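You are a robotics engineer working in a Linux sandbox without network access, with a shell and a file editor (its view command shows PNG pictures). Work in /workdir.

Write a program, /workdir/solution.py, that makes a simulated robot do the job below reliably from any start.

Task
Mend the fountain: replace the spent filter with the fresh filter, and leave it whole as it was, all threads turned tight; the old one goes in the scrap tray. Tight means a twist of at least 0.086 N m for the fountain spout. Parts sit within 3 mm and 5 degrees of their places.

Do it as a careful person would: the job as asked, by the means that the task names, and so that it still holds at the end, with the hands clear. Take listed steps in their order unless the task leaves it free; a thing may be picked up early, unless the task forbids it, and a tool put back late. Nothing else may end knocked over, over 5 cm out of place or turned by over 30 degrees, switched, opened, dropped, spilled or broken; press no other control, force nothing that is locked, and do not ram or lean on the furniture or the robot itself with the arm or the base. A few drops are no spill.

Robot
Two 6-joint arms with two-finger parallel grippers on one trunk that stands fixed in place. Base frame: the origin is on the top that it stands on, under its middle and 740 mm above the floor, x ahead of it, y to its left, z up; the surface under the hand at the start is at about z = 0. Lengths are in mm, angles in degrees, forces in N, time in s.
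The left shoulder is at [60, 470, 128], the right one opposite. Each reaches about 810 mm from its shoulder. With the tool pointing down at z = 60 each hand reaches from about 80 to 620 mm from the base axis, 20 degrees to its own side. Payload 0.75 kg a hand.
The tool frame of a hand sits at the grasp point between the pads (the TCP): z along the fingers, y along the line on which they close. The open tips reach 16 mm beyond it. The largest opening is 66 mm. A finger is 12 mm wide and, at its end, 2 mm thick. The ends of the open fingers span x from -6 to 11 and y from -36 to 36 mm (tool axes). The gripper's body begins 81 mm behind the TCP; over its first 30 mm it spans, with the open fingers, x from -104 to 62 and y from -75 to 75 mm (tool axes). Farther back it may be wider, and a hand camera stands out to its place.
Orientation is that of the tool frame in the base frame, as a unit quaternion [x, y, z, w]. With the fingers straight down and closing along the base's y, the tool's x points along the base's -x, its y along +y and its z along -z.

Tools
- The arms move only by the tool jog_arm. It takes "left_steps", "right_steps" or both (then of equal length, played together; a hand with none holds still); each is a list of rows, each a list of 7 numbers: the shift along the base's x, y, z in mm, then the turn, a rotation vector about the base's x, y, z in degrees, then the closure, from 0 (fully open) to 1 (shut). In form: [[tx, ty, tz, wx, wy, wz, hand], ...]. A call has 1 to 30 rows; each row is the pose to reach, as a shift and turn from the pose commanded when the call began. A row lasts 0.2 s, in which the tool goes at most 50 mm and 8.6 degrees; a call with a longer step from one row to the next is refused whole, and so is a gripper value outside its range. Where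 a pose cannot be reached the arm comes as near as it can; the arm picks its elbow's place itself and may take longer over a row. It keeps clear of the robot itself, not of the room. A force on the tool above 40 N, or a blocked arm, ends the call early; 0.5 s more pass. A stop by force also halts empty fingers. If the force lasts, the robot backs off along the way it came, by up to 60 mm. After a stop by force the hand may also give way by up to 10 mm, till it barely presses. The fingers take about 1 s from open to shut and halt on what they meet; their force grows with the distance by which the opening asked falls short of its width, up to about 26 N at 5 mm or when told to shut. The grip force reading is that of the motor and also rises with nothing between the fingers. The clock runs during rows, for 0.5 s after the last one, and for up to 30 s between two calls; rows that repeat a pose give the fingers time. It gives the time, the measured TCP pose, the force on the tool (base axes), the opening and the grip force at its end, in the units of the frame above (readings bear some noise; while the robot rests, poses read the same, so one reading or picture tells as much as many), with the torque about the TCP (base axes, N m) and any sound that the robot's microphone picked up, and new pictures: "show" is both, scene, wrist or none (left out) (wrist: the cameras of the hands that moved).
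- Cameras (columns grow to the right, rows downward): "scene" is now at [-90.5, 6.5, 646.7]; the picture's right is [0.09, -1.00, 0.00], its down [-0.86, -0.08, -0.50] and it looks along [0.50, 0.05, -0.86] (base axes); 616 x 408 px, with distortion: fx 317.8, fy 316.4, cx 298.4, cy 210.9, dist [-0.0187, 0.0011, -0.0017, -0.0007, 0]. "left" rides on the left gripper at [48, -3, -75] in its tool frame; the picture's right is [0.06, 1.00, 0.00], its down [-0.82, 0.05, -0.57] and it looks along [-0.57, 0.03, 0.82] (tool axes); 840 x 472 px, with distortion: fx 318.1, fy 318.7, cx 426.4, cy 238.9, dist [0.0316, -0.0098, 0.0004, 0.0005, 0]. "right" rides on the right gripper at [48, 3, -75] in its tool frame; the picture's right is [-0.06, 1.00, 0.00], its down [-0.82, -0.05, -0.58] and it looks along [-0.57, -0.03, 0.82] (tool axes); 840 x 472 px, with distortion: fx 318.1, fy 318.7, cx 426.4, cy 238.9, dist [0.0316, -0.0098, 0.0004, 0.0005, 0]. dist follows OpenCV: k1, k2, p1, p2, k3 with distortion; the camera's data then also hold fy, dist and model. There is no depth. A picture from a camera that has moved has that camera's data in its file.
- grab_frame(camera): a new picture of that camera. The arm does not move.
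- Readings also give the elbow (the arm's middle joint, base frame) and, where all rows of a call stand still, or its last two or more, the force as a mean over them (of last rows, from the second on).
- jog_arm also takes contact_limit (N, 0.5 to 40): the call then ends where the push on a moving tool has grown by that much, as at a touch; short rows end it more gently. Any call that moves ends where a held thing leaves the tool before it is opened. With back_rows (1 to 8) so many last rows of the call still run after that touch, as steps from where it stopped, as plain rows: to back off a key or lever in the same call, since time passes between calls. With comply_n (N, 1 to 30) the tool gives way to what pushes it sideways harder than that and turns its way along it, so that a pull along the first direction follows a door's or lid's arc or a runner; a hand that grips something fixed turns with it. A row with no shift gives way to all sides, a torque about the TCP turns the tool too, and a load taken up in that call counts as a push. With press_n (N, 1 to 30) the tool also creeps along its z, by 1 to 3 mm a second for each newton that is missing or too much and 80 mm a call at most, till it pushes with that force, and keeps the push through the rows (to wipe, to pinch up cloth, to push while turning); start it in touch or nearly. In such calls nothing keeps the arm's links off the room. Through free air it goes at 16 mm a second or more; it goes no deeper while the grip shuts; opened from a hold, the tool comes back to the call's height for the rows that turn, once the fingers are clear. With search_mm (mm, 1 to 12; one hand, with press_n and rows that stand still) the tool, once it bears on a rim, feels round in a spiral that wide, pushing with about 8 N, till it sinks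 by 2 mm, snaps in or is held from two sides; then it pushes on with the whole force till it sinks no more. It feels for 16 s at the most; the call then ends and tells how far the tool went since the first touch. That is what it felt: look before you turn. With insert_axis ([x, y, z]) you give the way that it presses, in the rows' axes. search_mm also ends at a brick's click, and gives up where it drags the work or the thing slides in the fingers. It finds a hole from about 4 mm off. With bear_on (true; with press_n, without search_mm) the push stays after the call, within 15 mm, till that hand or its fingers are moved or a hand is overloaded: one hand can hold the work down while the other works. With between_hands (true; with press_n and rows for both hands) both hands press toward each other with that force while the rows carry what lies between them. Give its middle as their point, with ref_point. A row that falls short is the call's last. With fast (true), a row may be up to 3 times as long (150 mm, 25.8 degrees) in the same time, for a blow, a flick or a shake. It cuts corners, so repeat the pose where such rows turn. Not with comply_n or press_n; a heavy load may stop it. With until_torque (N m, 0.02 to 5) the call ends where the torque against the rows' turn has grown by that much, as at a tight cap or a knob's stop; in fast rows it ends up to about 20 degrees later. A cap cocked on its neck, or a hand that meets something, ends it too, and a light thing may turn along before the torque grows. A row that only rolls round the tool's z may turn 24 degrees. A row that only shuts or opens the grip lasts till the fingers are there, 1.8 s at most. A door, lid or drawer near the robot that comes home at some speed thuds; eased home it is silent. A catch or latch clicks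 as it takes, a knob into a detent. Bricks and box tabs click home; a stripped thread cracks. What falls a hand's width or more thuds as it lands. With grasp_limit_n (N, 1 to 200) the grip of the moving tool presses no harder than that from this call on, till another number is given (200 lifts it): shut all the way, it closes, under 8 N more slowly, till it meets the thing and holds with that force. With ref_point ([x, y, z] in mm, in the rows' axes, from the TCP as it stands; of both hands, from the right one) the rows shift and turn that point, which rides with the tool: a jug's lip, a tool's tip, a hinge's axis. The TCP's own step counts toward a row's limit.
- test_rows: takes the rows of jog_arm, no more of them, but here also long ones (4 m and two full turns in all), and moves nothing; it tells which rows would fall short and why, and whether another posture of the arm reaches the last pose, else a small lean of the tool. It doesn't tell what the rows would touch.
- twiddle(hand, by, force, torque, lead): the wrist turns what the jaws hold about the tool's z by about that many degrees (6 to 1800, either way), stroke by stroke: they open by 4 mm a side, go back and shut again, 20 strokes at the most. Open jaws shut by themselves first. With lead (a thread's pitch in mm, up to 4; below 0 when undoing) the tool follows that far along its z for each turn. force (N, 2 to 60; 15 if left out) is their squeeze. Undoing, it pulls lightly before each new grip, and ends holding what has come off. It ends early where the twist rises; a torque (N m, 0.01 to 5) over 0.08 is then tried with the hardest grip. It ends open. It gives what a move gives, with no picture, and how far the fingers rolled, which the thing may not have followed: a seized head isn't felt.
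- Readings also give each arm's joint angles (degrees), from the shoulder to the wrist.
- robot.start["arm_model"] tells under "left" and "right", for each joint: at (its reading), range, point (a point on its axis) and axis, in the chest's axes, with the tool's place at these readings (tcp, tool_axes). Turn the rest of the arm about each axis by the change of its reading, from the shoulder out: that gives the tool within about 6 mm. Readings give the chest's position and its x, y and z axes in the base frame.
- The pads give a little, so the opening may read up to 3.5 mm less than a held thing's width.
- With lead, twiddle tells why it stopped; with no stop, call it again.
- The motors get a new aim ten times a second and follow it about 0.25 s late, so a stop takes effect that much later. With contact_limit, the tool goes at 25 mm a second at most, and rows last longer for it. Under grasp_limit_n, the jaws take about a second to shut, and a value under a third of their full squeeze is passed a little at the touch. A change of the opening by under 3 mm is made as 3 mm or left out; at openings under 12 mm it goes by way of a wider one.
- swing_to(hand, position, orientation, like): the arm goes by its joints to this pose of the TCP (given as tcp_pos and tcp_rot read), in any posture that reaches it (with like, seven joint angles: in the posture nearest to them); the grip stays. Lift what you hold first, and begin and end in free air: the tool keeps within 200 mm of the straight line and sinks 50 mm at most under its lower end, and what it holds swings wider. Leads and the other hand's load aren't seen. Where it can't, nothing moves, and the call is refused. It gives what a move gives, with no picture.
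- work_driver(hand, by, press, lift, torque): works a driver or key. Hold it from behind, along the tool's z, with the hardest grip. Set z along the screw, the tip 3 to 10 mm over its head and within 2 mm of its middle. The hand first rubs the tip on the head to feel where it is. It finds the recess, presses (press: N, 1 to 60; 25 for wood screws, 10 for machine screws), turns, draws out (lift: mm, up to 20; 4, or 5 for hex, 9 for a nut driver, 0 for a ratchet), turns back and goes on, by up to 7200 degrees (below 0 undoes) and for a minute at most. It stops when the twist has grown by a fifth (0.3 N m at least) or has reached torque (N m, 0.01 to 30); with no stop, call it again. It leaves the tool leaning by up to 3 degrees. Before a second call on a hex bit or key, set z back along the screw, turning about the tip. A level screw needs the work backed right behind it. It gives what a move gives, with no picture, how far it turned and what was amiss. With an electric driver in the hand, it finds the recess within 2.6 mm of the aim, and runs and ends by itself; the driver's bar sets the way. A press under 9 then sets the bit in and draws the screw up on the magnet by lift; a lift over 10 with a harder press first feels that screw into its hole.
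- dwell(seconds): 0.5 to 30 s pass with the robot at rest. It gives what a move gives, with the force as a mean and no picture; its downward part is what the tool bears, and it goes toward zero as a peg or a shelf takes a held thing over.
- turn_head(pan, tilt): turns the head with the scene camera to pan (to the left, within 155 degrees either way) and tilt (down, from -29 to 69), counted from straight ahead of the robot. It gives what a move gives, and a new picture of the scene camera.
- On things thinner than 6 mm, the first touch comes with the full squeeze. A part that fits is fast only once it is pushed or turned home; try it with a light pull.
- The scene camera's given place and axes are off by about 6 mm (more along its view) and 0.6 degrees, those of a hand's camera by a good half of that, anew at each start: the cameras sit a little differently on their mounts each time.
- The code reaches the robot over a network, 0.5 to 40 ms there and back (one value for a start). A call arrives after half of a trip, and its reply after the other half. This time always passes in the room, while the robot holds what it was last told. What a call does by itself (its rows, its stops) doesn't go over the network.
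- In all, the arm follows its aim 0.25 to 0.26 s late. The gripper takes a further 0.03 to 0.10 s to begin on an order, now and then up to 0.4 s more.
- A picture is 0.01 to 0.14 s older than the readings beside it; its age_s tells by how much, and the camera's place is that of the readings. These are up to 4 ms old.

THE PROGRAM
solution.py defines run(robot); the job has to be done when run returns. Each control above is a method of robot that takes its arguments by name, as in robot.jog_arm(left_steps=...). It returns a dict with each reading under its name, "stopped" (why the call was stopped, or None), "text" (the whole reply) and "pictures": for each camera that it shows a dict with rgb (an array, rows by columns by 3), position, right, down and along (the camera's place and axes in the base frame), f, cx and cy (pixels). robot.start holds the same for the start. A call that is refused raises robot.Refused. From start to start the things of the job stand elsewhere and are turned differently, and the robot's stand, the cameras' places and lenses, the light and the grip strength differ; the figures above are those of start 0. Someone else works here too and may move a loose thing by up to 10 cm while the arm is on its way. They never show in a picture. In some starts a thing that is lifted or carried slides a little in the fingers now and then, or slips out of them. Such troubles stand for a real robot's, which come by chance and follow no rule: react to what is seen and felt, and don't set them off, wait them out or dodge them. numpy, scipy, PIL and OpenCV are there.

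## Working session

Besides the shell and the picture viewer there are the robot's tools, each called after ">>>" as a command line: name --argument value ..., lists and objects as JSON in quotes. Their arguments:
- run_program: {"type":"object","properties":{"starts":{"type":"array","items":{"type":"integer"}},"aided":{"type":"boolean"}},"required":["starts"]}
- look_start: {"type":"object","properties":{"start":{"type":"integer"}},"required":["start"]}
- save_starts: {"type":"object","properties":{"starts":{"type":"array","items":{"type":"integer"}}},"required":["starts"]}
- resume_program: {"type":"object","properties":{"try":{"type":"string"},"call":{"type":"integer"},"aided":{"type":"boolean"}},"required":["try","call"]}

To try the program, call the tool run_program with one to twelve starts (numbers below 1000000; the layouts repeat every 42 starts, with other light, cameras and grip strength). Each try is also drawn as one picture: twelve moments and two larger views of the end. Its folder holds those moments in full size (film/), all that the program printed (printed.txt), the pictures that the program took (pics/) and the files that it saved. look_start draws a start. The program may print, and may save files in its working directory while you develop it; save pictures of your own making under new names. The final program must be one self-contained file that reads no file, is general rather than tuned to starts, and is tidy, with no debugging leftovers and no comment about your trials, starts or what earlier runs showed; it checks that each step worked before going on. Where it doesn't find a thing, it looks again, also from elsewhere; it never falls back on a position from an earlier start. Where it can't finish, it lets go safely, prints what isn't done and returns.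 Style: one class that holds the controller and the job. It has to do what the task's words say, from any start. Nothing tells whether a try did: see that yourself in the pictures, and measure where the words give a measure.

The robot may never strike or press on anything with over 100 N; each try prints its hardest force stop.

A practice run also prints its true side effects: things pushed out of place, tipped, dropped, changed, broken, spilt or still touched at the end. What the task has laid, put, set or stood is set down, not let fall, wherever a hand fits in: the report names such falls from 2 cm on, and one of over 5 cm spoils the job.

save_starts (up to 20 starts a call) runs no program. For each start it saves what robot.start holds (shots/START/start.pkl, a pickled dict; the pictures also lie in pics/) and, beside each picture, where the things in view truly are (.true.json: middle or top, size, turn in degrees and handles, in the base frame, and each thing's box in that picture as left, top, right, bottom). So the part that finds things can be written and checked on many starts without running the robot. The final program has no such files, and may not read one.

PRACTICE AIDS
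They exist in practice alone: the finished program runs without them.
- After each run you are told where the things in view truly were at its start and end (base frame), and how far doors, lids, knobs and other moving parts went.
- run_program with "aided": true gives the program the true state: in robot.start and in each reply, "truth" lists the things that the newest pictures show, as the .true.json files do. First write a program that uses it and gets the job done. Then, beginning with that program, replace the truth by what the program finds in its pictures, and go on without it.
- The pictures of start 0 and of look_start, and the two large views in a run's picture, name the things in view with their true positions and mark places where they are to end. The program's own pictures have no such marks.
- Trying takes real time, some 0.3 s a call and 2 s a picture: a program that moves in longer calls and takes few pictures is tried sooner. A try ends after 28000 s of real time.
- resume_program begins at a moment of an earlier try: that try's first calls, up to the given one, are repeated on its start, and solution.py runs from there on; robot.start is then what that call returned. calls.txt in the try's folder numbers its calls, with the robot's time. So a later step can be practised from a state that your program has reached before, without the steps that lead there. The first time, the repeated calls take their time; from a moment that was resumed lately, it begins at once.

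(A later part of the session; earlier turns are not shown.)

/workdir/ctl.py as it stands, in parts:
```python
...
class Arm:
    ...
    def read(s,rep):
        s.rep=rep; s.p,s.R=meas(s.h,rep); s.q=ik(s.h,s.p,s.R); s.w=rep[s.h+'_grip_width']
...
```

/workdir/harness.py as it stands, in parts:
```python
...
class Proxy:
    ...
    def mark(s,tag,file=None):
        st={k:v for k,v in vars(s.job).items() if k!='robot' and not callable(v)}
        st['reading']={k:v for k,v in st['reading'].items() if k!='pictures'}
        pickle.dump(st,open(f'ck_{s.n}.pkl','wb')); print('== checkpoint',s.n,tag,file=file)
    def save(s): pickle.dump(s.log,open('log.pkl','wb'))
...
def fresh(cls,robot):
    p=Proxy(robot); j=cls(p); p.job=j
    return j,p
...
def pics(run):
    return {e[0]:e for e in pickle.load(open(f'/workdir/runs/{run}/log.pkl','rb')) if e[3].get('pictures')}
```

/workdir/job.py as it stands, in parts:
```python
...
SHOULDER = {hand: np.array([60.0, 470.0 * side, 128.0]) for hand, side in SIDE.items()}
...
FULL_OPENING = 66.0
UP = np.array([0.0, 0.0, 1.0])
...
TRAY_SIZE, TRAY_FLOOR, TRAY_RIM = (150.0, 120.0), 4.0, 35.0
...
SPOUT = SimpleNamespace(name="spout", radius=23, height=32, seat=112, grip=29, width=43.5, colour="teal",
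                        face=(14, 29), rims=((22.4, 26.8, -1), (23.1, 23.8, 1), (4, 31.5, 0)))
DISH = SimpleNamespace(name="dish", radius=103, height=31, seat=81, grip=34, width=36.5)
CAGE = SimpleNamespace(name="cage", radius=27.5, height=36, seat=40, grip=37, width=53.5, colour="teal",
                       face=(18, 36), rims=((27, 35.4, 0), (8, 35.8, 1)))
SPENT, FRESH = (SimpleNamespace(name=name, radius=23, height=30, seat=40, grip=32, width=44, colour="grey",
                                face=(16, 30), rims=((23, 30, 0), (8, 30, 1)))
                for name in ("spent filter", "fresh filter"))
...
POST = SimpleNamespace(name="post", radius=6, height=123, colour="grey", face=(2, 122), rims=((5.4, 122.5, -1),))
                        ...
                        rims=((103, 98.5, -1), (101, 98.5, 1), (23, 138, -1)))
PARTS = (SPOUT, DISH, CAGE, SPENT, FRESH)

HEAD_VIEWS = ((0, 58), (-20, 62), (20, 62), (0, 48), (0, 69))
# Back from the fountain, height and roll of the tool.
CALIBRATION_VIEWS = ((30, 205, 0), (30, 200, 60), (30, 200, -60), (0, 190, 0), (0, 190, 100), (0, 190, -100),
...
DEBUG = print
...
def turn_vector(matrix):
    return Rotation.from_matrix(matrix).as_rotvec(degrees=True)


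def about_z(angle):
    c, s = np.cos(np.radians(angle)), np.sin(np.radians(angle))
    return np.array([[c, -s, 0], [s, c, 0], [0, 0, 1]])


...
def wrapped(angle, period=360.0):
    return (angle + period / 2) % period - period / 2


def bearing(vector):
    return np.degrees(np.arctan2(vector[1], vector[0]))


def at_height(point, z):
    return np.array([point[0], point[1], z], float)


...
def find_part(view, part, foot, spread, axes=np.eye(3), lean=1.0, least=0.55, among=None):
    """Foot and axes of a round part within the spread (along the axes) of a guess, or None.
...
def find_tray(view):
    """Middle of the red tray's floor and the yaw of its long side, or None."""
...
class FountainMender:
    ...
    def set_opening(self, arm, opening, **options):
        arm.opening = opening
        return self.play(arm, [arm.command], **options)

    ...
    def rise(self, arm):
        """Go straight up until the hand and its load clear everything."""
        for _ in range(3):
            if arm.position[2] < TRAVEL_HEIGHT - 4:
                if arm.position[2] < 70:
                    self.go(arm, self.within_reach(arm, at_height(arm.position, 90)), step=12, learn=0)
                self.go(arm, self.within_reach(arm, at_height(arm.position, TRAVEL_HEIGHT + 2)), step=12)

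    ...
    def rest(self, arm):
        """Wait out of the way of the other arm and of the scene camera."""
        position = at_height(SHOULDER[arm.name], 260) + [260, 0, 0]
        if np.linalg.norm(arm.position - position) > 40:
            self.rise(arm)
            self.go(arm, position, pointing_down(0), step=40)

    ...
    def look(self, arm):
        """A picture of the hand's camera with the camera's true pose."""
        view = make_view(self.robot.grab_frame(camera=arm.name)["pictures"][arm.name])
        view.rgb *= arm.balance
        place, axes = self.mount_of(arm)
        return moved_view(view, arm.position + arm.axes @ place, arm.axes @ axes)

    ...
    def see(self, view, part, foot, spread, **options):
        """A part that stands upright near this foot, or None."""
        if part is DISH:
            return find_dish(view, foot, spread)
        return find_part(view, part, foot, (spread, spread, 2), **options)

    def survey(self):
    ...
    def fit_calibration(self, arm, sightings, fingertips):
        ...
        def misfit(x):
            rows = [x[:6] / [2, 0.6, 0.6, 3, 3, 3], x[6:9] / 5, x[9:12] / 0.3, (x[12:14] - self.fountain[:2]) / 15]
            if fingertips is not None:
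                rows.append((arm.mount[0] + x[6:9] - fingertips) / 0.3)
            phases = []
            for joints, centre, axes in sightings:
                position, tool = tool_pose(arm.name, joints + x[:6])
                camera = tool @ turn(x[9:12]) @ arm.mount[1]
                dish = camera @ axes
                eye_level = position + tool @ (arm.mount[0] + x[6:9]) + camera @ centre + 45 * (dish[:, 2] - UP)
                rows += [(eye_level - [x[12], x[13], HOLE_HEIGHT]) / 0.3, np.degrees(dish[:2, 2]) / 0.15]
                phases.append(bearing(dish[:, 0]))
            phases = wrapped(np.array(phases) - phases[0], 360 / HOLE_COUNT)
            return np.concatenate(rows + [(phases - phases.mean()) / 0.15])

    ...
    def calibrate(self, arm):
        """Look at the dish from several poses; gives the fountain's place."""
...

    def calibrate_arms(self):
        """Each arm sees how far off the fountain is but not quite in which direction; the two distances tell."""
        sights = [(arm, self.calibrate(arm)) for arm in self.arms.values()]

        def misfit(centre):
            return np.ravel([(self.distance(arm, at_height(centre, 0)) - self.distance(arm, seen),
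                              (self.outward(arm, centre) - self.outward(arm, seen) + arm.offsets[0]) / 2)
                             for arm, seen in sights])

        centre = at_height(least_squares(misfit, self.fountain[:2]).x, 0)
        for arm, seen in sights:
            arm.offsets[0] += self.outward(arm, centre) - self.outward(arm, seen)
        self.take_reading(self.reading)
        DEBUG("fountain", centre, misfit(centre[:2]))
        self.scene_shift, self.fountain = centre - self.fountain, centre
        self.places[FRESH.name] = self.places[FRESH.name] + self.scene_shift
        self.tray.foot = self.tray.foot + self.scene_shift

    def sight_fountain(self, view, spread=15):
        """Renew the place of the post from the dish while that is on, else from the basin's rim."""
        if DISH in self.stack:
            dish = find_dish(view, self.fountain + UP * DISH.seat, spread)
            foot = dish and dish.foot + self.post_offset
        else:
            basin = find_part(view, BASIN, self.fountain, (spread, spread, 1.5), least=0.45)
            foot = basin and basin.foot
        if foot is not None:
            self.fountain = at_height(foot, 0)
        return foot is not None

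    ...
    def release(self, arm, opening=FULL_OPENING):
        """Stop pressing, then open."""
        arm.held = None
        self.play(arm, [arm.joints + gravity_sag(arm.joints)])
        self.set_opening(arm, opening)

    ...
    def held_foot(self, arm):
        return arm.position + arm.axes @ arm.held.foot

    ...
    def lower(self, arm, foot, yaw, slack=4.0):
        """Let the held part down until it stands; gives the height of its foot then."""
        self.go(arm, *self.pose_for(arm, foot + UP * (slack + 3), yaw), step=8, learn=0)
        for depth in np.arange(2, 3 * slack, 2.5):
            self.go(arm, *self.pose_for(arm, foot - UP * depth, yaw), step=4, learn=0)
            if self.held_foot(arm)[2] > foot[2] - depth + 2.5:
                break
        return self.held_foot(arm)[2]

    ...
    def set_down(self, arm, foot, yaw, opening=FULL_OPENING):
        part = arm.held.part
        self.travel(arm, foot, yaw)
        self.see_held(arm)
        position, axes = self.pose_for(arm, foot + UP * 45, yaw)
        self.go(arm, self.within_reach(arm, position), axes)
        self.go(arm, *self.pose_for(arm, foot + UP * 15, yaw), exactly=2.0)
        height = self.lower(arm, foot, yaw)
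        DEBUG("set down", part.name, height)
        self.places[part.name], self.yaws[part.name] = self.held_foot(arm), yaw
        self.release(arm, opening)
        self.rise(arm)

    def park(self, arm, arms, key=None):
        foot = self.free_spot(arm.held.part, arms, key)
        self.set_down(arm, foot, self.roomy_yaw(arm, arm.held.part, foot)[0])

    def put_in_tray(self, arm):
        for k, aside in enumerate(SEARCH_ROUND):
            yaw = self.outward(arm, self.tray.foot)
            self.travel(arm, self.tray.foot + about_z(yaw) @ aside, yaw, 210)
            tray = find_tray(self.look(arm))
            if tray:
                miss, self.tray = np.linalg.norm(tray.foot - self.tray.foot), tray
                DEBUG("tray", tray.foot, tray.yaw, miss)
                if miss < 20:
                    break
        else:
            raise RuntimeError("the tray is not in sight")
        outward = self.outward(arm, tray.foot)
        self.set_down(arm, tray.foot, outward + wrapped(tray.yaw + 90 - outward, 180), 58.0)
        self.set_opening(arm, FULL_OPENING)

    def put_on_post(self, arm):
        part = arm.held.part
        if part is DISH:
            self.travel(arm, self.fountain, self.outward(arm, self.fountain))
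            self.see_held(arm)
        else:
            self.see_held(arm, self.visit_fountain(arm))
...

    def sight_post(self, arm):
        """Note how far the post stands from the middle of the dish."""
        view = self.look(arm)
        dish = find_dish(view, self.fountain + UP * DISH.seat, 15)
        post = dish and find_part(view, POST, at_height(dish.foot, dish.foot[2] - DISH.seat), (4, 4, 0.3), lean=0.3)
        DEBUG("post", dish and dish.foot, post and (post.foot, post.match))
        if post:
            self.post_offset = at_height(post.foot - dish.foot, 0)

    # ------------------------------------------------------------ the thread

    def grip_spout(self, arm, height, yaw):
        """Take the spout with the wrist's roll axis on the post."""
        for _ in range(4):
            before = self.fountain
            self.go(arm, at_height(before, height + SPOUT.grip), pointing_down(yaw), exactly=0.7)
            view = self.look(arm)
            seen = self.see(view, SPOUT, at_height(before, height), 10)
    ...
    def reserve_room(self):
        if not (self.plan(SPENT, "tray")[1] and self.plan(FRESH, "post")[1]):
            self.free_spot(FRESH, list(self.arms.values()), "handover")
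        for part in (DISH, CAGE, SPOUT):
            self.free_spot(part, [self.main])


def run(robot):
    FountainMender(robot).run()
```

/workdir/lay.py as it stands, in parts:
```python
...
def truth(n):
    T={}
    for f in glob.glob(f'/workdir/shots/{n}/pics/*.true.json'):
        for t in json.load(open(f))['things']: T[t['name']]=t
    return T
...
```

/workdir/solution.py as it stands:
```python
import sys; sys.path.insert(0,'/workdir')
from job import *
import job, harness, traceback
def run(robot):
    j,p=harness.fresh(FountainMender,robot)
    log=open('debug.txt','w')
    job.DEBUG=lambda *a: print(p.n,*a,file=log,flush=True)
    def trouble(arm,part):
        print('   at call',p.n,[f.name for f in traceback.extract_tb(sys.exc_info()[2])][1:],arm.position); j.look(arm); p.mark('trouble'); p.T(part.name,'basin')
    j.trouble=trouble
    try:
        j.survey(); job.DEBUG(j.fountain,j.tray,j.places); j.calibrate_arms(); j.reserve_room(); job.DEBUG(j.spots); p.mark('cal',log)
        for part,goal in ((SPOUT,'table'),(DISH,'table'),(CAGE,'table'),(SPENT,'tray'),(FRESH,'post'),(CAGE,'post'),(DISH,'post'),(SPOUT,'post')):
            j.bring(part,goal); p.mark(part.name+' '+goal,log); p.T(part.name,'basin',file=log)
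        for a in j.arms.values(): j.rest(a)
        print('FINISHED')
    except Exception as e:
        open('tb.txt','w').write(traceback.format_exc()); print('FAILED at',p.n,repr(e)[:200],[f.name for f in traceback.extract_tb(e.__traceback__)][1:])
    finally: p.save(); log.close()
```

```bash
cd /workdir && for n in 1 2 3 4 5 6 7 8 10 11 12 13; do echo "--- $n"; grep -E "set down" runs/024_start$n/debug.txt | awk '{printf "%s:%.1f ", $4, $NF}'; echo; grep -E "seated" runs/024_start$n/debug.txt | awk '{printf "%s:%.1f ", $3, $NF}'; echo;  grep -E "stroke" runs/024_start$n/debug.txt | awk '{printf "%.1f/%.1f ", $4, $5}'; echo; grep entered runs/024_start$n/debug.txt | cut -d' ' -f3- | tr '\n' ' '; echo; done; df -h /workdir | tail -1; du -sh runs
```

```text
--- 1
spout:2.2 dish:0.8 cage:-1.9 spent:2.6 
fresh:39.7 cage:40.4 dish:82.9 spout:118.6 
114.4/43.2 115.6/43.6 117.0/43.6 118.3/43.2 119.5/43.6 117.6/43.6 116.4/43.6 115.0/43.6 113.7/42.8 
[  1.16   0.56 112.58] [  0.95  -0.64 113.14] [  0.9   -0.1  104.74] 
--- 2
spout:-1.3 dish:-0.8 cage:-0.3 spent:3.1 
fresh:39.5 cage:40.1 dish:80.9 spout:118.7 
114.3/43.0 115.4/43.9 117.0/43.9 118.2/44.3 119.4/44.1 117.7/43.9 116.3/43.9 114.9/43.5 113.7/43.7 
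[  1.12  -0.23 109.3 ] [ -0.26   1.01 117.27] [ -0.6    0.56 104.41] 
--- 3
spout:-0.7 dish:-1.0 cage:-0.5 spent:2.9 
fresh:39.6 cage:40.8 dish:80.9 spout:118.8 
114.2/43.4 115.4/43.8 116.9/43.4 118.1/43.4 119.5/43.8 117.4/43.4 116.2/43.4 114.7/43.8 113.6/43.8 
[ -0.07   1.29 108.32] [  0.01   1.58 113.22] [ -0.39  -0.44 105.21] 
--- 4
spout:1.4 dish:-1.9 cage:1.4 spent:3.7 
fresh:39.6 cage:40.3 dish:83.3 spout:118.7 
113.7/44.6 115.3/43.4 116.7/43.6 117.8/43.9 119.2/43.8 117.3/43.6 116.1/43.8 114.8/43.2 113.4/43.6 
[  0.8    0.98 109.19] [ -0.09   0.59 112.62] [  0.67  -0.17 106.3 ] 
--- 5
spout:0.2 dish:-1.9 cage:2.3 spent:-1.3 spent:2.7 
fresh:39.8 cage:40.6 dish:80.9 spout:116.3 
114.0/43.2 115.5/44.6 116.7/44.6 117.9/44.4 119.4/43.7 117.5/43.4 116.1/43.7 114.8/43.9 113.5/43.4 
[ -0.27   0.72 111.61] [  0.19   0.14 113.47] [  1.13   0.46 105.58] 
--- 6
spout:1.1 dish:-1.2 cage:-0.3 spent:3.3 
fresh:39.6 cage:40.3 dish:81.0 spout:117.8 
114.2/43.8 115.6/43.5 117.1/44.5 118.2/44.5 119.6/44.5 117.3/43.5 116.1/43.5 115.0/44.2 113.7/43.8 
[ -0.42  -0.47 106.95] [  1.09   2.07 116.63] [ -0.01   0.67 106.11] 
--- 7
spout:2.3 dish:-4.0 cage:-7.2 spent:2.6 
fresh:39.9 cage:41.3 dish:83.5 spout:118.3 
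114.2/43.2 115.4/43.5 116.9/43.7 118.1/43.7 119.4/43.2 116.9/42.9 115.7/43.2 114.2/43.5 113.0/43.2 
[ -0.24  -0.7  111.66] [  1.23   0.16 113.54] [  0.86   0.06 105.53] 
--- 8
spout:-0.1 dish:-4.1 cage:-0.1 spent:4.6 
fresh:41.7 cage:40.3 dish:80.8 spout:118.0 
114.2/43.4 115.3/43.6 116.7/43.9 117.9/43.8 119.3/44.2 117.4/43.7 116.0/43.9 114.8/43.7 113.6/43.1 
[ -0.23  -0.6  115.23] [  0.39  -0.19 113.51] [  0.06  -0.02 106.39] 
--- 10
spout:0.7 dish:-0.7 cage:0.5 spent:2.7 
fresh:41.9 cage:40.4 dish:81.0 spout:119.6 
114.0/42.9 115.6/43.8 116.4/43.5 118.1/44.5 119.0/43.8 117.4/43.5 116.2/43.8 114.9/43.5 113.6/43.2 
[ -0.5    0.39 110.4 ] [  0.8   -0.77 109.56] [  0.    -0.99 103.89] 
--- 11
spout:0.6 dish:-0.5 cage:-0.1 spent:2.7 fresh:-0.2 
fresh:39.5 cage:39.9 dish:80.5 spout:118.7 
114.4/43.5 115.6/43.8 116.9/43.5 118.1/43.5 119.1/43.8 117.5/43.5 116.0/43.5 115.0/43.8 113.7/43.5 
[  0.46  -0.79 113.5 ] [  0.24  -0.52 113.74] [  0.91   0.53 105.69] 
--- 12
spout:0.5 dish:-0.2 cage:0.8 spent:3.9 
fresh:40.9 cage:40.1 dish:80.7 spout:118.2 
114.0/43.1 115.4/43.8 116.7/43.4 118.0/44.0 119.3/44.5 117.5/43.9 115.8/43.3 114.8/44.4 113.4/43.7 
[ -0.16  -0.34 112.06] [ -0.48  -0.14 114.67] [  0.3   -0.48 104.01] 
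--- 13
spout:-0.0 dish:-1.0 cage:-0.1 spent:3.1 
fresh:39.2 cage:40.3 dish:80.8 spout:118.5 
113.9/43.0 115.2/43.3 116.6/43.9 118.0/44.5 119.3/43.4 116.9/43.8 116.0/43.7 114.9/43.3 113.4/43.2 
[ -0.63   0.28 110.05] [  0.1   -0.46 111.04] [  0.94  -0.65 105.47] 
/dev/vda        252G  4.5G   77G   6% /
2.9G	runs
```

```bash
cd /workdir && python - <<'EOF'
import re,numpy as np,lay
from job import *
np.set_printoptions(suppress=True,precision=1,linewidth=200)
rows=[]
for n in [1,2,3,4,5,6,7,8,10,11,12,13]:
    T=lay.truth(n); c=np.array(T['drinking dish']['centre'][:2])
    out=[]
    for l in open(f'runs/024_start{n}/debug.txt'):
        m=re.match(r'\d+ (left|right) \d+ \[(.*?)\] \S+ \[(.*?)\]',l)
        if m:
            S=SHOULDER[m[1]][:2]; e=np.array(m[2].split(),float)[:2]; o=np.array(m[3].split(),float)
            out+=[np.linalg.norm(e-S)-np.linalg.norm(c-S), bearing(c-S)-bearing(e-S)+o[0]]
    rows.append(out); print(n,np.array(out))
print(np.mean(rows,0),np.std(rows,0))
EOF
du -sh runs/024_start1/* ; rm -f runs/00*/log.pkl runs/01[0134568]*/log.pkl runs/023*/log.pkl.x
```

```text
1 [ 1.8 -0.  -0.8  0.3]
2 [-4.  -0.4 -2.6 -1.5]
3 [ 1.1 -0.4  2.8  0.1]
4 [ 2.8 -1.9 -3.7  1.4]
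5 [ 1.9 -0.5  5.5 -0.3]
6 [ 4.4 -0.   5.7 -0.4]
7 [ 2.8  0.1  8.4 -1.8]
8 [5.2 0.5 0.9 0.5]
10 [ 2.6 -0.3  1.1 -0.7]
11 [2.  1.  2.1 0.6]
12 [ 9.   0.4  3.6 -0.2]
13 [-4.3 -0.4 -3.2  0.4]
[ 2.1 -0.2  1.7 -0.1] [3.5 0.7 3.6 0.9]
8.0K	runs/024_start1/calls.txt
292K	runs/024_start1/ck_119.pkl
292K	runs/024_start1/ck_141.pkl
292K	runs/024_start1/ck_164.pkl
292K	runs/024_start1/ck_192.pkl
292K	runs/024_start1/ck_222.pkl
292K	runs/024_start1/ck_251.pkl
292K	runs/024_start1/ck_280.pkl
292K	runs/024_start1/ck_383.pkl
292K	runs/024_start1/ck_45.pkl
4.0K	runs/024_start1/debug.txt
2.9M	runs/024_start1/film
1.4M	runs/024_start1/film.png
86M	runs/024_start1/log.pkl
39M	runs/024_start1/pics
4.0K	runs/024_start1/printed.txt
4.0K	runs/024_start1/solution.py
```

```bash
cd /workdir && python - <<'EOF'
import pickle,numpy as np
L=pickle.load(open('runs/024_start5/log.pkl','rb'))
for e in L[238:244]:
    r=e[3]
    print(e[0],e[1],r.get('clock'),r.get('right_tcp_pos'),r.get('right_grip_width'),r.get('right_gripper_force'),len(e[2].get('right_steps',[])))
print(L[241][3]['text']); print([k for k in L[241][3]])
print(np.round(L[241][2]['right_steps'],1))
EOF
```

```text
239 jog_arm 377.8 [345.4, -236.2, 31.4] 66.0 0.0 4
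240 grab_frame None None None None 0
241 jog_arm 380.2 [345.9, -236.4, 31.7] 44.2 12.1 1
242 jog_arm 382.4 [347.1, -236.2, 87.2] 25.2 0.0 8
243 grab_frame None None None None 0
244 jog_arm 383.2 [346.3, -236.7, 87.3] 8.4 0.0 1
clock: 382.4
left_tcp_pos: [317.3, 467.0, 260.6]
left_tcp_rot: [0.002, 1.0, -0.005, -0.008]
left_contact_force: [1.2, 0.4, 1.8]
left_ft_torque: [-0.04, 0.09, 0.02]
left_grip_width: 66.0
left_gripper_force: 0.0
left_joint angles: [0.2, -18.4, 0.0, 102.9, 0.6, 96.5, 0.0]
left_elbow: [22.2, 470.0, 432.1]
right_tcp_pos: [347.1, -236.2, 87.2]
right_tcp_rot: [-0.59, 0.807, -0.024, -0.019]
right_contact_force: [2.0, 2.9, 1.6]
right_ft_torque: [-0.08, 0.08, -0.06]
right_grip_width: 25.2
right_gripper_force: 0.0
right_joint angles: [40.6, 9.2, 0.0, 106.1, -2.9, 67.1, -30.7]
right_elbow: [140.9, -400.1, 415.0]
right joints allow a turn about the tool's z of: [200.0, -140.0]
chest position: [-0.1, -0.0, 127.8]
chest axes: [[1.0, 0.0, 0.0], [0.0, 1.0, 0.0], [0.0, 0.0, 1.0]]
head pan, tilt: [0.0, 58.1]
stopped in row 7 (right hand): the held thing left the tool; the commanded pose is now the measured one
['stopped', 'text', 'clock', 'left_tcp_pos', 'left_tcp_rot', 'left_contact_force', 'left_ft_torque', 'left_grip_width', 'left_gripper_force', 'left_joint angles', 'left_elbow', 'right_tcp_pos', 'right_tcp_rot', 'right_contact_force', 'right_ft_torque', 'right_grip_width', 'right_gripper_force', 'right_joint angles', 'right_elbow', "right joints allow a turn about the tool's z of", 'chest position', 'chest axes', 'head pan, tilt', 'stopped in row 7 (right hand)', 'truth', 'pictures']
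[[ 2.8  1.4 16.8  0.5 -0.7 -0.   1. ]
 [ 2.7  1.1 28.3  0.4 -0.7 -0.1  1. ]
 [ 2.6  0.7 39.9  0.4 -0.8 -0.2  1. ]
 [ 2.5  0.4 51.4  0.4 -0.8 -0.3  1. ]
 [ 2.4  0.1 62.9  0.3 -0.8 -0.4  1. ]
 [ 2.4  0.1 62.9  0.3 -0.8 -0.4  1. ]
 [ 2.4  0.1 62.9  0.3 -0.8 -0.4  1. ]
 [ 0.7 -1.3 57.9 -0.2 -0.3 -0.4  1. ]]
```

```bash
cd /workdir
python - <<'EOF'
s=open('job.py').read()
def rep(a,b,n=1):
    global s
    assert s.count(a)==n,(a,s.count(a))
    s=s.replace(a,b)
def between(a,b,new):
    global s
    i=s.index(a); k=s.index(b,i); s=s[:i]+new+s[k:]
rep("rows = [x[:6] / [2, 0.6, 0.6, 3, 3, 3]","rows = [x[:6] / [0.9, 0.6, 0.6, 3, 3, 3]")
rep("(x[12:14] - self.fountain[:2]) / 15]","(x[12:14] - self.fountain[:2]) / 10]")
between('    def calibrate_arms(self):','    def sight_fountain(','''    def calibrate_arms(self):
        centre = self.calibrate(self.main)
        self.scene_shift, self.fountain = centre - self.fountain, centre
        self.places[FRESH.name] = self.places[FRESH.name] + self.scene_shift
        self.tray.foot = self.tray.foot + self.scene_shift
        for arm in self.arms.values():
            if arm is not self.main:
                self.calibrate(arm)

''')
rep("def sight_fountain(self, view, spread=15):","def sight_fountain(self, view, spread=20):")
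rep("for depth in np.arange(2, 3 * slack, 2.5):","for depth in np.arange(2, 4 * slack, 2.5):")
rep('''        DEBUG("set down", part.name, height)
        self.places[part.name], self.yaws[part.name] = self.held_foot(arm), yaw
        self.release(arm, opening)
        self.rise(arm)
''','''        DEBUG("set down", part.name, height)
        if height > foot[2] + 12:
            raise RuntimeError(f"something is under the {part.name}")
        self.places[part.name], self.yaws[part.name] = self.held_foot(arm), yaw
        self.release(arm, opening)
        self.rise(arm)
        self.set_opening(arm, FULL_OPENING)
        seen = self.see(self.look(arm), part, self.places[part.name], 15)
        if seen is None:
            raise RuntimeError(f"the {part.name} does not stand where it was put")
        self.places[part.name] = seen.foot
''')
rep('''        self.set_down(arm, tray.foot, outward + wrapped(tray.yaw + 90 - outward, 180), 58.0)
        self.set_opening(arm, FULL_OPENING)
''','''        self.set_down(arm, tray.foot, outward + wrapped(tray.yaw + 90 - outward, 180), 58.0)
        self.tray = find_tray(self.look(arm)) or tray
        DEBUG("tray after", self.tray, self.places[SPENT.name])
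        if not self.in_tray(self.places[SPENT.name]):
            raise RuntimeError("the spent filter is not in the tray")

    def in_tray(self, place):
        return np.all(abs((place - self.tray.foot) @ about_z(self.tray.yaw))[:2] < np.array(TRAY_SIZE) / 2 - 10)
''')
rep('''        if part is DISH:
            self.sight_post(arm)
''','''        self.check_seat(arm, part)
''')
between('    def sight_post(self, arm):','    # ------------------------------------------------------------ the thread','''    def check_seat(self, arm, part):
        """See that the part sits level on its seat; of the dish, note how far the post is from its middle."""
        view = self.look(arm)
        seen = self.see(view, part, self.fountain + UP * part.seat, 12)
        DEBUG("seat", part.name, seen and (seen.foot - self.fountain, turn_vector(seen.axes), getattr(seen, "match", 0)))
        if seen is None or abs(seen.foot[2] - part.seat) > 4 or seen.axes[2, 2] < np.cos(np.radians(4)):
            raise RuntimeError(f"the {part.name} does not sit on its seat")
        if part is DISH:
            post = find_part(view, POST, seen.foot - UP * DISH.seat, (4, 4, 0.3), lean=0.3)
            self.post_offset = at_height(post.foot - seen.foot, 0) if post else np.zeros(3)

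''')
rep('''

def run(robot):''','''
    def let_go(self):
        """Put down whatever is held and take both hands away."""
        for arm in self.arms.values():
            try:
                if arm.held:
                    self.park(arm, [arm])
                self.rest(arm)
            except (RuntimeError, self.robot.Refused):
                self.release(arm)

    def run(self):
        steps = list(STEPS)
        try:
            self.survey()
            self.calibrate_arms()
            self.reserve_room()
            while steps:
                self.bring(*steps[0])
                steps.pop(0)
            print("The fountain is whole again with the fresh filter; the spent one is in the tray.")
        except (RuntimeError, self.robot.Refused) as trouble:
            print(f"Stopped: {trouble}. Not done:", ", ".join(f"{part.name} to the {goal}" for part, goal in steps))
        finally:
            self.let_go()


def run(robot):''')
rep('''PARTS = (SPOUT, DISH, CAGE, SPENT, FRESH)
''','''PARTS = (SPOUT, DISH, CAGE, SPENT, FRESH)
STEPS = ((SPOUT, "table"), (DISH, "table"), (CAGE, "table"), (SPENT, "tray"),
         (FRESH, "post"), (CAGE, "post"), (DISH, "post"), (SPOUT, "post"))
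''')
open('job.py','w').write(s)
EOF
cat > dev_full.py <<'EOF'
import sys; sys.path.insert(0,'/workdir')
from job import *
import job, harness, traceback
def instrument(j,p):
    log=open('debug.txt','w')
    job.DEBUG=lambda *a: print(p.n,*a,file=log,flush=True)
    def trouble(arm,part):
        print('   at call',p.n,[f.name for f in traceback.extract_tb(sys.exc_info()[2])][1:],arm.position); j.look(arm); p.mark('trouble',log); p.T(part.name)
    j.trouble=trouble
    bring=j.bring
    def marked(part,goal):
        p.mark('before '+part.name+' '+goal,log); bring(part,goal); p.T(part.name,'basin',file=log)
    j.bring=marked
def run(robot):
    j,p=harness.fresh(FountainMender,robot)
    instrument(j,p)
    try: j.run()
    except Exception as e:
        open('tb.txt','w').write(traceback.format_exc()); print('FAILED at',p.n,repr(e)[:200],[f.name for f in traceback.extract_tb(e.__traceback__)][1:])
    finally: p.save()
EOF
cp dev_full.py solution.py; python -c "import solution"; rm -f runs/023*/log.pkl
```

```text
(no output)
```

>>> run_program --starts '[14,15,16,17,18,19,20,21,22,23,24,25]' --aided true

```text
start 14: the program ran to its end; ended at 764 s after 534 calls; force stops 0; side effects: none; picture: runs/025_start14/film.png
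truly, at the start (base frame, mm): fountain basin middle [334.0, 14.0, 61.0], turned -89.0 degrees; fresh filter middle [208.0, -299.0, 15.0], turned 111.0 degrees; drinking dish middle [334.0, 14.0, 97.0], turned -89.0 degrees; fountain spout middle [334.0, 14.0, 128.0], turned -89.0 degrees; scrap top [217.0, 267.0, 4.0], turned -102.0 degrees; leaflet middle [560.0, 42.0, 133.0], turned -88.0 degrees; scrap tray middle [217.0, 267.0, 18.0], turned -102.0 degrees
truly, at the end (base frame, mm): fountain basin middle [336.0, 20.0, 61.0], turned -86.0 degrees; drinking dish middle [337.0, 19.0, 97.0], turned -85.0 degrees; fountain spout middle [336.0, 20.0, 128.0], turned 25.0 degrees; spent filter middle [218.0, 268.0, 19.0], turned -41.0 degrees; scrap top [217.0, 267.0, 4.0], turned -102.0 degrees; scrap tray middle [217.0, 267.0, 18.0], turned -102.0 degrees
Trying again: the fresh filter is no longer where it was.
   at call 246 ['take_from_table', 'close_in'] [162.41  72.13  62.23]
     T fresh filter [222.0, 129.0, 15.0] yaw 98.0 tilt 0 [0.0, 30.0]
The fountain is whole again with the fresh filter; the spent one is in the tray.

start 15: the program ran to its end; ended at 626 s after 431 calls; force stops 0; side effects: none; picture: runs/025_start15/film.png
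truly, at the start (base frame, mm): fountain basin middle [270.0, 94.0, 61.0], turned -130.0 degrees; fresh filter middle [376.0, -104.0, 15.0], turned 31.0 degrees; drinking dish middle [270.0, 94.0, 97.0], turned -130.0 degrees; fountain spout middle [270.0, 94.0, 128.0], turned -130.0 degrees; scrap top [267.0, 382.0, 4.0], turned -80.0 degrees; scrap tray middle [267.0, 382.0, 18.0], turned -80.0 degrees; leaflet middle [590.0, 104.0, 133.0], turned -83.0 degrees
truly, at the end (base frame, mm): fountain basin middle [270.0, 94.0, 61.0], turned -130.0 degrees; drinking dish middle [270.0, 94.0, 97.0], turned -132.0 degrees; fountain spout middle [270.0, 94.0, 128.0], turned -64.0 degrees; spent filter middle [268.0, 384.0, 19.0], turned -62.0 degrees; scrap top [267.0, 382.0, 4.0], turned -80.0 degrees; scrap tray middle [267.0, 382.0, 18.0], turned -80.0 degrees
The fountain is whole again with the fresh filter; the spent one is in the tray.

start 16: the program ran to its end; ended at 623 s after 424 calls; force stops 0; side effects: none; picture: runs/025_start16/film.png
truly, at the start (base frame, mm): fountain basin middle [266.0, -57.0, 61.0], turned -123.0 degrees; fresh filter middle [81.0, -246.0, 15.0], turned 55.0 degrees; drinking dish middle [266.0, -57.0, 97.0], turned -123.0 degrees; fountain spout middle [266.0, -57.0, 128.0], turned -123.0 degrees; scrap top [229.0, 262.0, 4.0], turned -105.0 degrees; leaflet middle [544.0, -49.0, 133.0], turned -96.0 degrees; scrap tray middle [229.0, 262.0, 18.0], turned -105.0 degrees
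truly, at the end (base frame, mm): fountain basin middle [266.0, -58.0, 61.0], turned -123.0 degrees; drinking dish middle [266.0, -58.0, 97.0], turned -123.0 degrees; fountain spout middle [266.0, -58.0, 128.0], turned -12.0 degrees; spent filter middle [229.0, 261.0, 19.0], turned -150.0 degrees; scrap top [229.0, 262.0, 4.0], turned -105.0 degrees; scrap tray middle [229.0, 262.0, 18.0], turned -105.0 degrees
The fountain is whole again with the fresh filter; the spent one is in the tray.

start 17: the program ran to its end; ended at 607 s after 407 calls; force stops 0; side effects: none; picture: runs/025_start17/film.png
truly, at the start (base frame, mm): fountain basin middle [195.0, -1.0, 61.0], turned -78.0 degrees; fresh filter middle [414.0, -143.0, 15.0], turned -143.0 degrees; drinking dish middle [195.0, -1.0, 97.0], turned -78.0 degrees; fountain spout middle [195.0, -1.0, 128.0], turned -78.0 degrees; scrap top [316.0, 253.0, 4.0], turned -57.0 degrees; scrap tray middle [316.0, 253.0, 18.0], turned -57.0 degrees; leaflet middle [582.0, 96.0, 133.0], turned -88.0 degrees
truly, at the end (base frame, mm): fountain basin middle [195.0, -1.0, 61.0], turned -78.0 degrees; drinking dish middle [195.0, -1.0, 97.0], turned -78.0 degrees; fountain spout middle [195.0, -1.0, 128.0], turned 34.0 degrees; spent filter middle [318.0, 252.0, 19.0], turned 26.0 degrees; scrap top [316.0, 253.0, 4.0], turned -57.0 degrees; scrap tray middle [316.0, 253.0, 18.0], turned -57.0 degrees
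The fountain is whole again with the fresh filter; the spent one is in the tray.

start 18: the program ran to its end; ended at 583 s after 402 calls; force stops 0; side effects: none; picture: runs/025_start18/film.png
truly, at the start (base frame, mm): fountain basin middle [181.0, -39.0, 61.0], turned -103.0 degrees; fresh filter middle [296.0, -299.0, 15.0], turned -57.0 degrees; drinking dish middle [181.0, -39.0, 97.0], turned -103.0 degrees; fountain spout middle [181.0, -39.0, 128.0], turned -103.0 degrees; scrap top [327.0, 297.0, 4.0], turned -68.0 degrees; leaflet middle [507.0, -79.0, 133.0], turned -78.0 degrees; scrap tray middle [327.0, 297.0, 18.0], turned -68.0 degrees
truly, at the end (base frame, mm): fountain basin middle [184.0, -44.0, 61.0], turned -107.0 degrees; drinking dish middle [184.0, -44.0, 97.0], turned -107.0 degrees; fountain spout middle [184.0, -44.0, 128.0], turned 4.0 degrees; spent filter middle [327.0, 299.0, 19.0], turned -6.0 degrees; scrap top [327.0, 297.0, 4.0], turned -68.0 degrees; scrap tray middle [327.0, 297.0, 18.0], turned -68.0 degrees
The fountain is whole again with the fresh filter; the spent one is in the tray.

start 19: the program ran to its end; ended at 613 s after 419 calls; force stops 0; side effects: none; picture: runs/025_start19/film.png
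truly, at the start (base frame, mm): fountain basin middle [227.0, -18.0, 61.0], turned -94.0 degrees; fresh filter middle [342.0, -226.0, 15.0], turned 14.0 degrees; drinking dish middle [227.0, -18.0, 97.0], turned -94.0 degrees; fountain spout middle [227.0, -18.0, 128.0], turned -94.0 degrees; scrap top [268.0, 349.0, 4.0], turned -57.0 degrees; leaflet middle [567.0, -92.0, 133.0], turned -102.0 degrees; scrap tray middle [268.0, 349.0, 18.0], turned -57.0 degrees
truly, at the end (base frame, mm): fountain basin middle [227.0, -18.0, 61.0], turned -94.0 degrees; drinking dish middle [227.0, -18.0, 97.0], turned -95.0 degrees; fountain spout middle [227.0, -18.0, 128.0], turned 15.0 degrees; spent filter middle [271.0, 348.0, 19.0], turned 7.0 degrees; scrap top [268.0, 349.0, 4.0], turned -57.0 degrees; scrap tray middle [268.0, 349.0, 18.0], turned -57.0 degrees
The fountain is whole again with the fresh filter; the spent one is in the tray.

start 20: the program ran to its end; ended at 625 s after 430 calls; force stops 0; side effects: none; picture: runs/025_start20/film.png
truly, at the start (base frame, mm): fountain basin middle [282.0, -112.0, 61.0], turned -97.0 degrees; fresh filter middle [109.0, -148.0, 15.0], turned 144.0 degrees; drinking dish middle [282.0, -112.0, 97.0], turned -97.0 degrees; fountain spout middle [282.0, -112.0, 128.0], turned -97.0 degrees; scrap top [280.0, 264.0, 4.0], turned -99.0 degrees; leaflet middle [533.0, -132.0, 133.0], turned -88.0 degrees; scrap tray middle [280.0, 264.0, 18.0], turned -99.0 degrees
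truly, at the end (base frame, mm): fountain basin middle [282.0, -113.0, 61.0], turned -98.0 degrees; drinking dish middle [282.0, -113.0, 97.0], turned -98.0 degrees; fountain spout middle [282.0, -113.0, 128.0], turned 28.0 degrees; spent filter middle [280.0, 264.0, 19.0], turned -55.0 degrees; scrap top [280.0, 264.0, 4.0], turned -99.0 degrees; scrap tray middle [280.0, 264.0, 18.0], turned -99.0 degrees; leaflet middle [533.0, -132.0, 133.0], turned -88.0 degrees
The fountain is whole again with the fresh filter; the spent one is in the tray.

start 21: the program ran to its end; ended at 561 s after 388 calls; force stops 0; side effects: none; picture: runs/025_start21/film.png
truly, at the start (base frame, mm): fountain basin middle [214.0, -150.0, 61.0], turned -95.0 degrees; fresh filter middle [184.0, -350.0, 15.0], turned -86.0 degrees; drinking dish middle [214.0, -150.0, 97.0], turned -95.0 degrees; fountain spout middle [214.0, -150.0, 128.0], turned -95.0 degrees; scrap top [259.0, 253.0, 4.0], turned -105.0 degrees; leaflet middle [465.0, -184.0, 133.0], turned -96.0 degrees; scrap tray middle [259.0, 253.0, 18.0], turned -105.0 degrees
truly, at the end (base frame, mm): fountain basin middle [214.0, -150.0, 61.0], turned -95.0 degrees; drinking dish middle [214.0, -150.0, 99.0], turned -102.0 degrees; fountain spout middle [199.0, -19.0, 16.0], turned -67.0 degrees; spent filter middle [261.0, 254.0, 19.0], turned -179.0 degrees; scrap top [259.0, 253.0, 4.0], turned -105.0 degrees; scrap tray middle [259.0, 253.0, 18.0], turned -105.0 degrees; leaflet middle [465.0, -184.0, 133.0], turned -96.0 degrees
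Trying again: the spout is no longer where it was.
   at call 318 ['take_from_table', 'close_in'] [147.85  20.38  60.33]
     T fountain spout [199.0, -19.0, 16.0] yaw -67.0 tilt 0 [0.0, 32.0]
Trying again: the spout is no longer where it was.
   at call 330 ['take_from_table', 'close_in'] [213.38 -22.41  60.72]
     T fountain spout [199.0, -19.0, 16.0] yaw -67.0 tilt 0 [0.0, 32.0]
Trying again: the spout is no longer where it was.
   at call 343 ['take_from_table', 'close_in'] [213.41 -22.52  61.19]
     T fountain spout [199.0, -19.0, 16.0] yaw -67.0 tilt 0 [0.0, 32.0]
Trying again: the spout is no longer where it was.
   at call 355 ['take_from_table', 'close_in'] [212.22 -23.3   62.99]
     T fountain spout [199.0, -19.0, 16.0] yaw -67.0 tilt 0 [0.0, 32.0]
Trying again: the spout is no longer where it was.
   at call 368 ['take_from_table', 'close_in'] [213.2  -22.35  61.88]
     T fountain spout [199.0, -19.0, 16.0] yaw -67.0 tilt 0 [0.0, 32.0]
Trying again: the spout is no longer where it was.
   at call 381 ['take_from_table', 'close_in'] [212.62 -23.21  62.49]
     T fountain spout [199.0, -19.0, 16.0] yaw -67.0 tilt 0 [0.0, 32.0]
Stopped: the spout does not get to the post. Not done: spout to the post

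start 22: the program ran to its end; ended at 624 s after 430 calls; force stops 0; side effects: none; picture: runs/025_start22/film.png
truly, at the start (base frame, mm): fountain basin middle [346.0, 23.0, 61.0], turned -98.0 degrees; fresh filter middle [263.0, -249.0, 15.0], turned -171.0 degrees; drinking dish middle [346.0, 23.0, 97.0], turned -98.0 degrees; fountain spout middle [346.0, 23.0, 128.0], turned -98.0 degrees; scrap top [212.0, 268.0, 4.0], turned -70.0 degrees; scrap tray middle [212.0, 268.0, 18.0], turned -70.0 degrees; leaflet middle [584.0, 122.0, 133.0], turned -89.0 degrees
truly, at the end (base frame, mm): fountain basin middle [346.0, 23.0, 61.0], turned -98.0 degrees; drinking dish middle [346.0, 23.0, 97.0], turned -85.0 degrees; fountain spout middle [346.0, 23.0, 128.0], turned 12.0 degrees; spent filter middle [212.0, 269.0, 19.0], turned -24.0 degrees; scrap top [212.0, 268.0, 4.0], turned -70.0 degrees; scrap tray middle [212.0, 268.0, 18.0], turned -70.0 degrees
The fountain is whole again with the fresh filter; the spent one is in the tray.

start 23: the program ran to its end; ended at 628 s after 438 calls; force stops 0; side effects: none; picture: runs/025_start23/film.png
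truly, at the start (base frame, mm): fountain basin middle [231.0, -2.0, 61.0], turned -72.0 degrees; fresh filter middle [306.0, -204.0, 15.0], turned -88.0 degrees; drinking dish middle [231.0, -2.0, 97.0], turned -72.0 degrees; fountain spout middle [231.0, -2.0, 128.0], turned -72.0 degrees; scrap top [227.0, 295.0, 4.0], turned -88.0 degrees; leaflet middle [518.0, 2.0, 133.0], turned -91.0 degrees; scrap tray middle [227.0, 295.0, 18.0], turned -88.0 degrees
truly, at the end (base frame, mm): fountain basin middle [230.0, -3.0, 61.0], turned -71.0 degrees; drinking dish middle [230.0, -2.0, 97.0], turned -70.0 degrees; fountain spout middle [230.0, -3.0, 128.0], turned 35.0 degrees; spent filter middle [227.0, 295.0, 19.0], turned -3.0 degrees; scrap top [227.0, 295.0, 4.0], turned -88.0 degrees; scrap tray middle [227.0, 295.0, 18.0], turned -88.0 degrees
The fountain is whole again with the fresh filter; the spent one is in the tray.

start 24: the program ran to its end; ended at 607 s after 412 calls; force stops 0; side effects: none; picture: runs/025_start24/film.png
truly, at the start (base frame, mm): fountain basin middle [228.0, -47.0, 61.0], turned -143.0 degrees; fresh filter middle [298.0, -262.0, 15.0], turned 77.0 degrees; drinking dish middle [228.0, -47.0, 97.0], turned -143.0 degrees; fountain spout middle [228.0, -47.0, 128.0], turned -143.0 degrees; scrap top [262.0, 219.0, 4.0], turned -111.0 degrees; scrap tray middle [262.0, 219.0, 18.0], turned -111.0 degrees; leaflet middle [513.0, -47.0, 133.0], turned -95.0 degrees
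truly, at the end (base frame, mm): fountain basin middle [227.0, -47.0, 61.0], turned -143.0 degrees; drinking dish middle [228.0, -46.0, 97.0], turned -143.0 degrees; fountain spout middle [227.0, -47.0, 128.0], turned -33.0 degrees; spent filter middle [263.0, 217.0, 19.0], turned -92.0 degrees; scrap top [262.0, 219.0, 4.0], turned -111.0 degrees; scrap tray middle [262.0, 219.0, 18.0], turned -111.0 degrees
The fountain is whole again with the fresh filter; the spent one is in the tray.

start 25: the program ran to its end; ended at 681 s after 480 calls; force stops 0; side effects: none; picture: runs/025_start25/film.png
truly, at the start (base frame, mm): fountain basin middle [257.0, 33.0, 61.0], turned -78.0 degrees; fresh filter middle [311.0, -186.0, 15.0], turned 4.0 degrees; drinking dish middle [257.0, 33.0, 97.0], turned -78.0 degrees; fountain spout middle [257.0, 33.0, 128.0], turned -78.0 degrees; scrap top [258.0, 259.0, 4.0], turned -106.0 degrees; scrap tray middle [258.0, 259.0, 18.0], turned -106.0 degrees; leaflet middle [544.0, -59.0, 133.0], turned -94.0 degrees
truly, at the end (base frame, mm): fountain basin middle [255.0, 34.0, 61.0], turned -79.0 degrees; drinking dish middle [256.0, 34.0, 97.0], turned -80.0 degrees; fountain spout middle [255.0, 34.0, 128.0], turned 33.0 degrees; spent filter middle [258.0, 257.0, 19.0], turned -29.0 degrees; scrap top [258.0, 259.0, 4.0], turned -106.0 degrees; scrap tray middle [258.0, 259.0, 18.0], turned -106.0 degrees
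The fountain is whole again with the fresh filter; the spent one is in the tray.
```

```bash
cd /workdir; tail -32 runs/025_start21/debug.txt | cut -c1-200; cat > pv.py <<'EOF'
# usage: pv.py run cols scale n1 n2 ...  -> tmp/m.png with pictures of those calls (nearest earlier picture)
import sys,harness,numpy as np
from PIL import Image,ImageDraw
P=harness.pics(sys.argv[1]); cols,sc=int(sys.argv[2]),float(sys.argv[3]); ims=[]
for n in map(int,sys.argv[4:]):
    k=max(i for i in P if i<=n); p=list(P[k][3]['pictures'].values())[0]
    im=Image.fromarray(p['rgb']); im=im.resize((int(im.width*sc),int(im.height*sc)),Image.LANCZOS); ImageDraw.Draw(im).text((3,3),str(k),fill=(255,255,0)); ims.append(im)
w=max(i.width for i in ims);h=max(i.height for i in ims)
G=Image.new('RGB',(w*cols,h*((len(ims)+cols-1)//cols)))
for k,i in enumerate(ims): G.paste(i,(k%cols*w,k//cols*h))
G.save('/workdir/tmp/m.png')
EOF
python pv.py 025_start21 2 0.8 314 319 326 330
```

```text
216 set down spent filter 2.646623670016133
223 tray after namespace(foot=array([268., 252.,   4.]), yaw=75) [267.91 254.85   3.84]
     T fountain basin [214.0, -150.0, 61.0] yaw -95.0 tilt 0 [0.0, 123.0]
     T spent filter [261.0, 254.0, 19.0] yaw -179.0 tilt 0 [4.0, 34.0]
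== checkpoint 223 before fresh filter post
242 over post fresh filter [  0.42  -0.22 127.6 ] [ 3.61  0.08 32.47] [-0.06  0.19]
244 entered [  0.03  -0.15 112.77]
247 seated fresh filter 39.412533020288414
251 seat fresh filter (array([ 0.39,  1.45, 39.94]), array([-0.03, -0.1 ,  0.  ]), np.float64(0.8016528925619835))
     T fountain basin [214.0, -150.0, 61.0] yaw -95.0 tilt 0 [0.0, 123.0]
     T fresh filter [214.0, -148.0, 55.0] yaw -65.0 tilt 0 [40.0, 70.0]
== checkpoint 251 before cage post
275 over post cage [  0.44   0.16 128.1 ] [ 2.65  0.04 36.79] [-0.4  0.2]
277 entered [ -0.33   0.37 113.17]
280 seated cage 38.767410248252126
284 seat cage (array([ 0.63,  1.74, 39.86]), array([0.16, 0.21, 0.  ]), np.float64(0.8914728682170543))
     T fountain basin [214.0, -150.0, 61.0] yaw -95.0 tilt 0 [0.0, 123.0]
     T filter cage [214.0, -148.0, 58.0] yaw -102.0 tilt 0 [40.0, 76.0]
== checkpoint 284 before dish post
304 over post dish [ -0.23   0.18 119.23] [ 3.53  0.2  34.2 ] [ 0.16 -0.5 ]
306 entered [  0.42   1.91 105.19]
308 seated dish 84.19745058543865
312 seat dish (array([ 0.43,  0.76, 83.55]), array([ 1.28, -0.93,  2.  ]), 0)
     T fountain basin [214.0, -150.0, 61.0] yaw -95.0 tilt 0 [0.0, 123.0]
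     T drinking dish [214.0, -150.0, 99.0] yaw -102.0 tilt 1 [80.0, 118.0]
== checkpoint 312 before spout post
== checkpoint 319 trouble
== checkpoint 331 trouble
== checkpoint 344 trouble
== checkpoint 356 trouble
== checkpoint 369 trouble
== checkpoint 382 trouble
```

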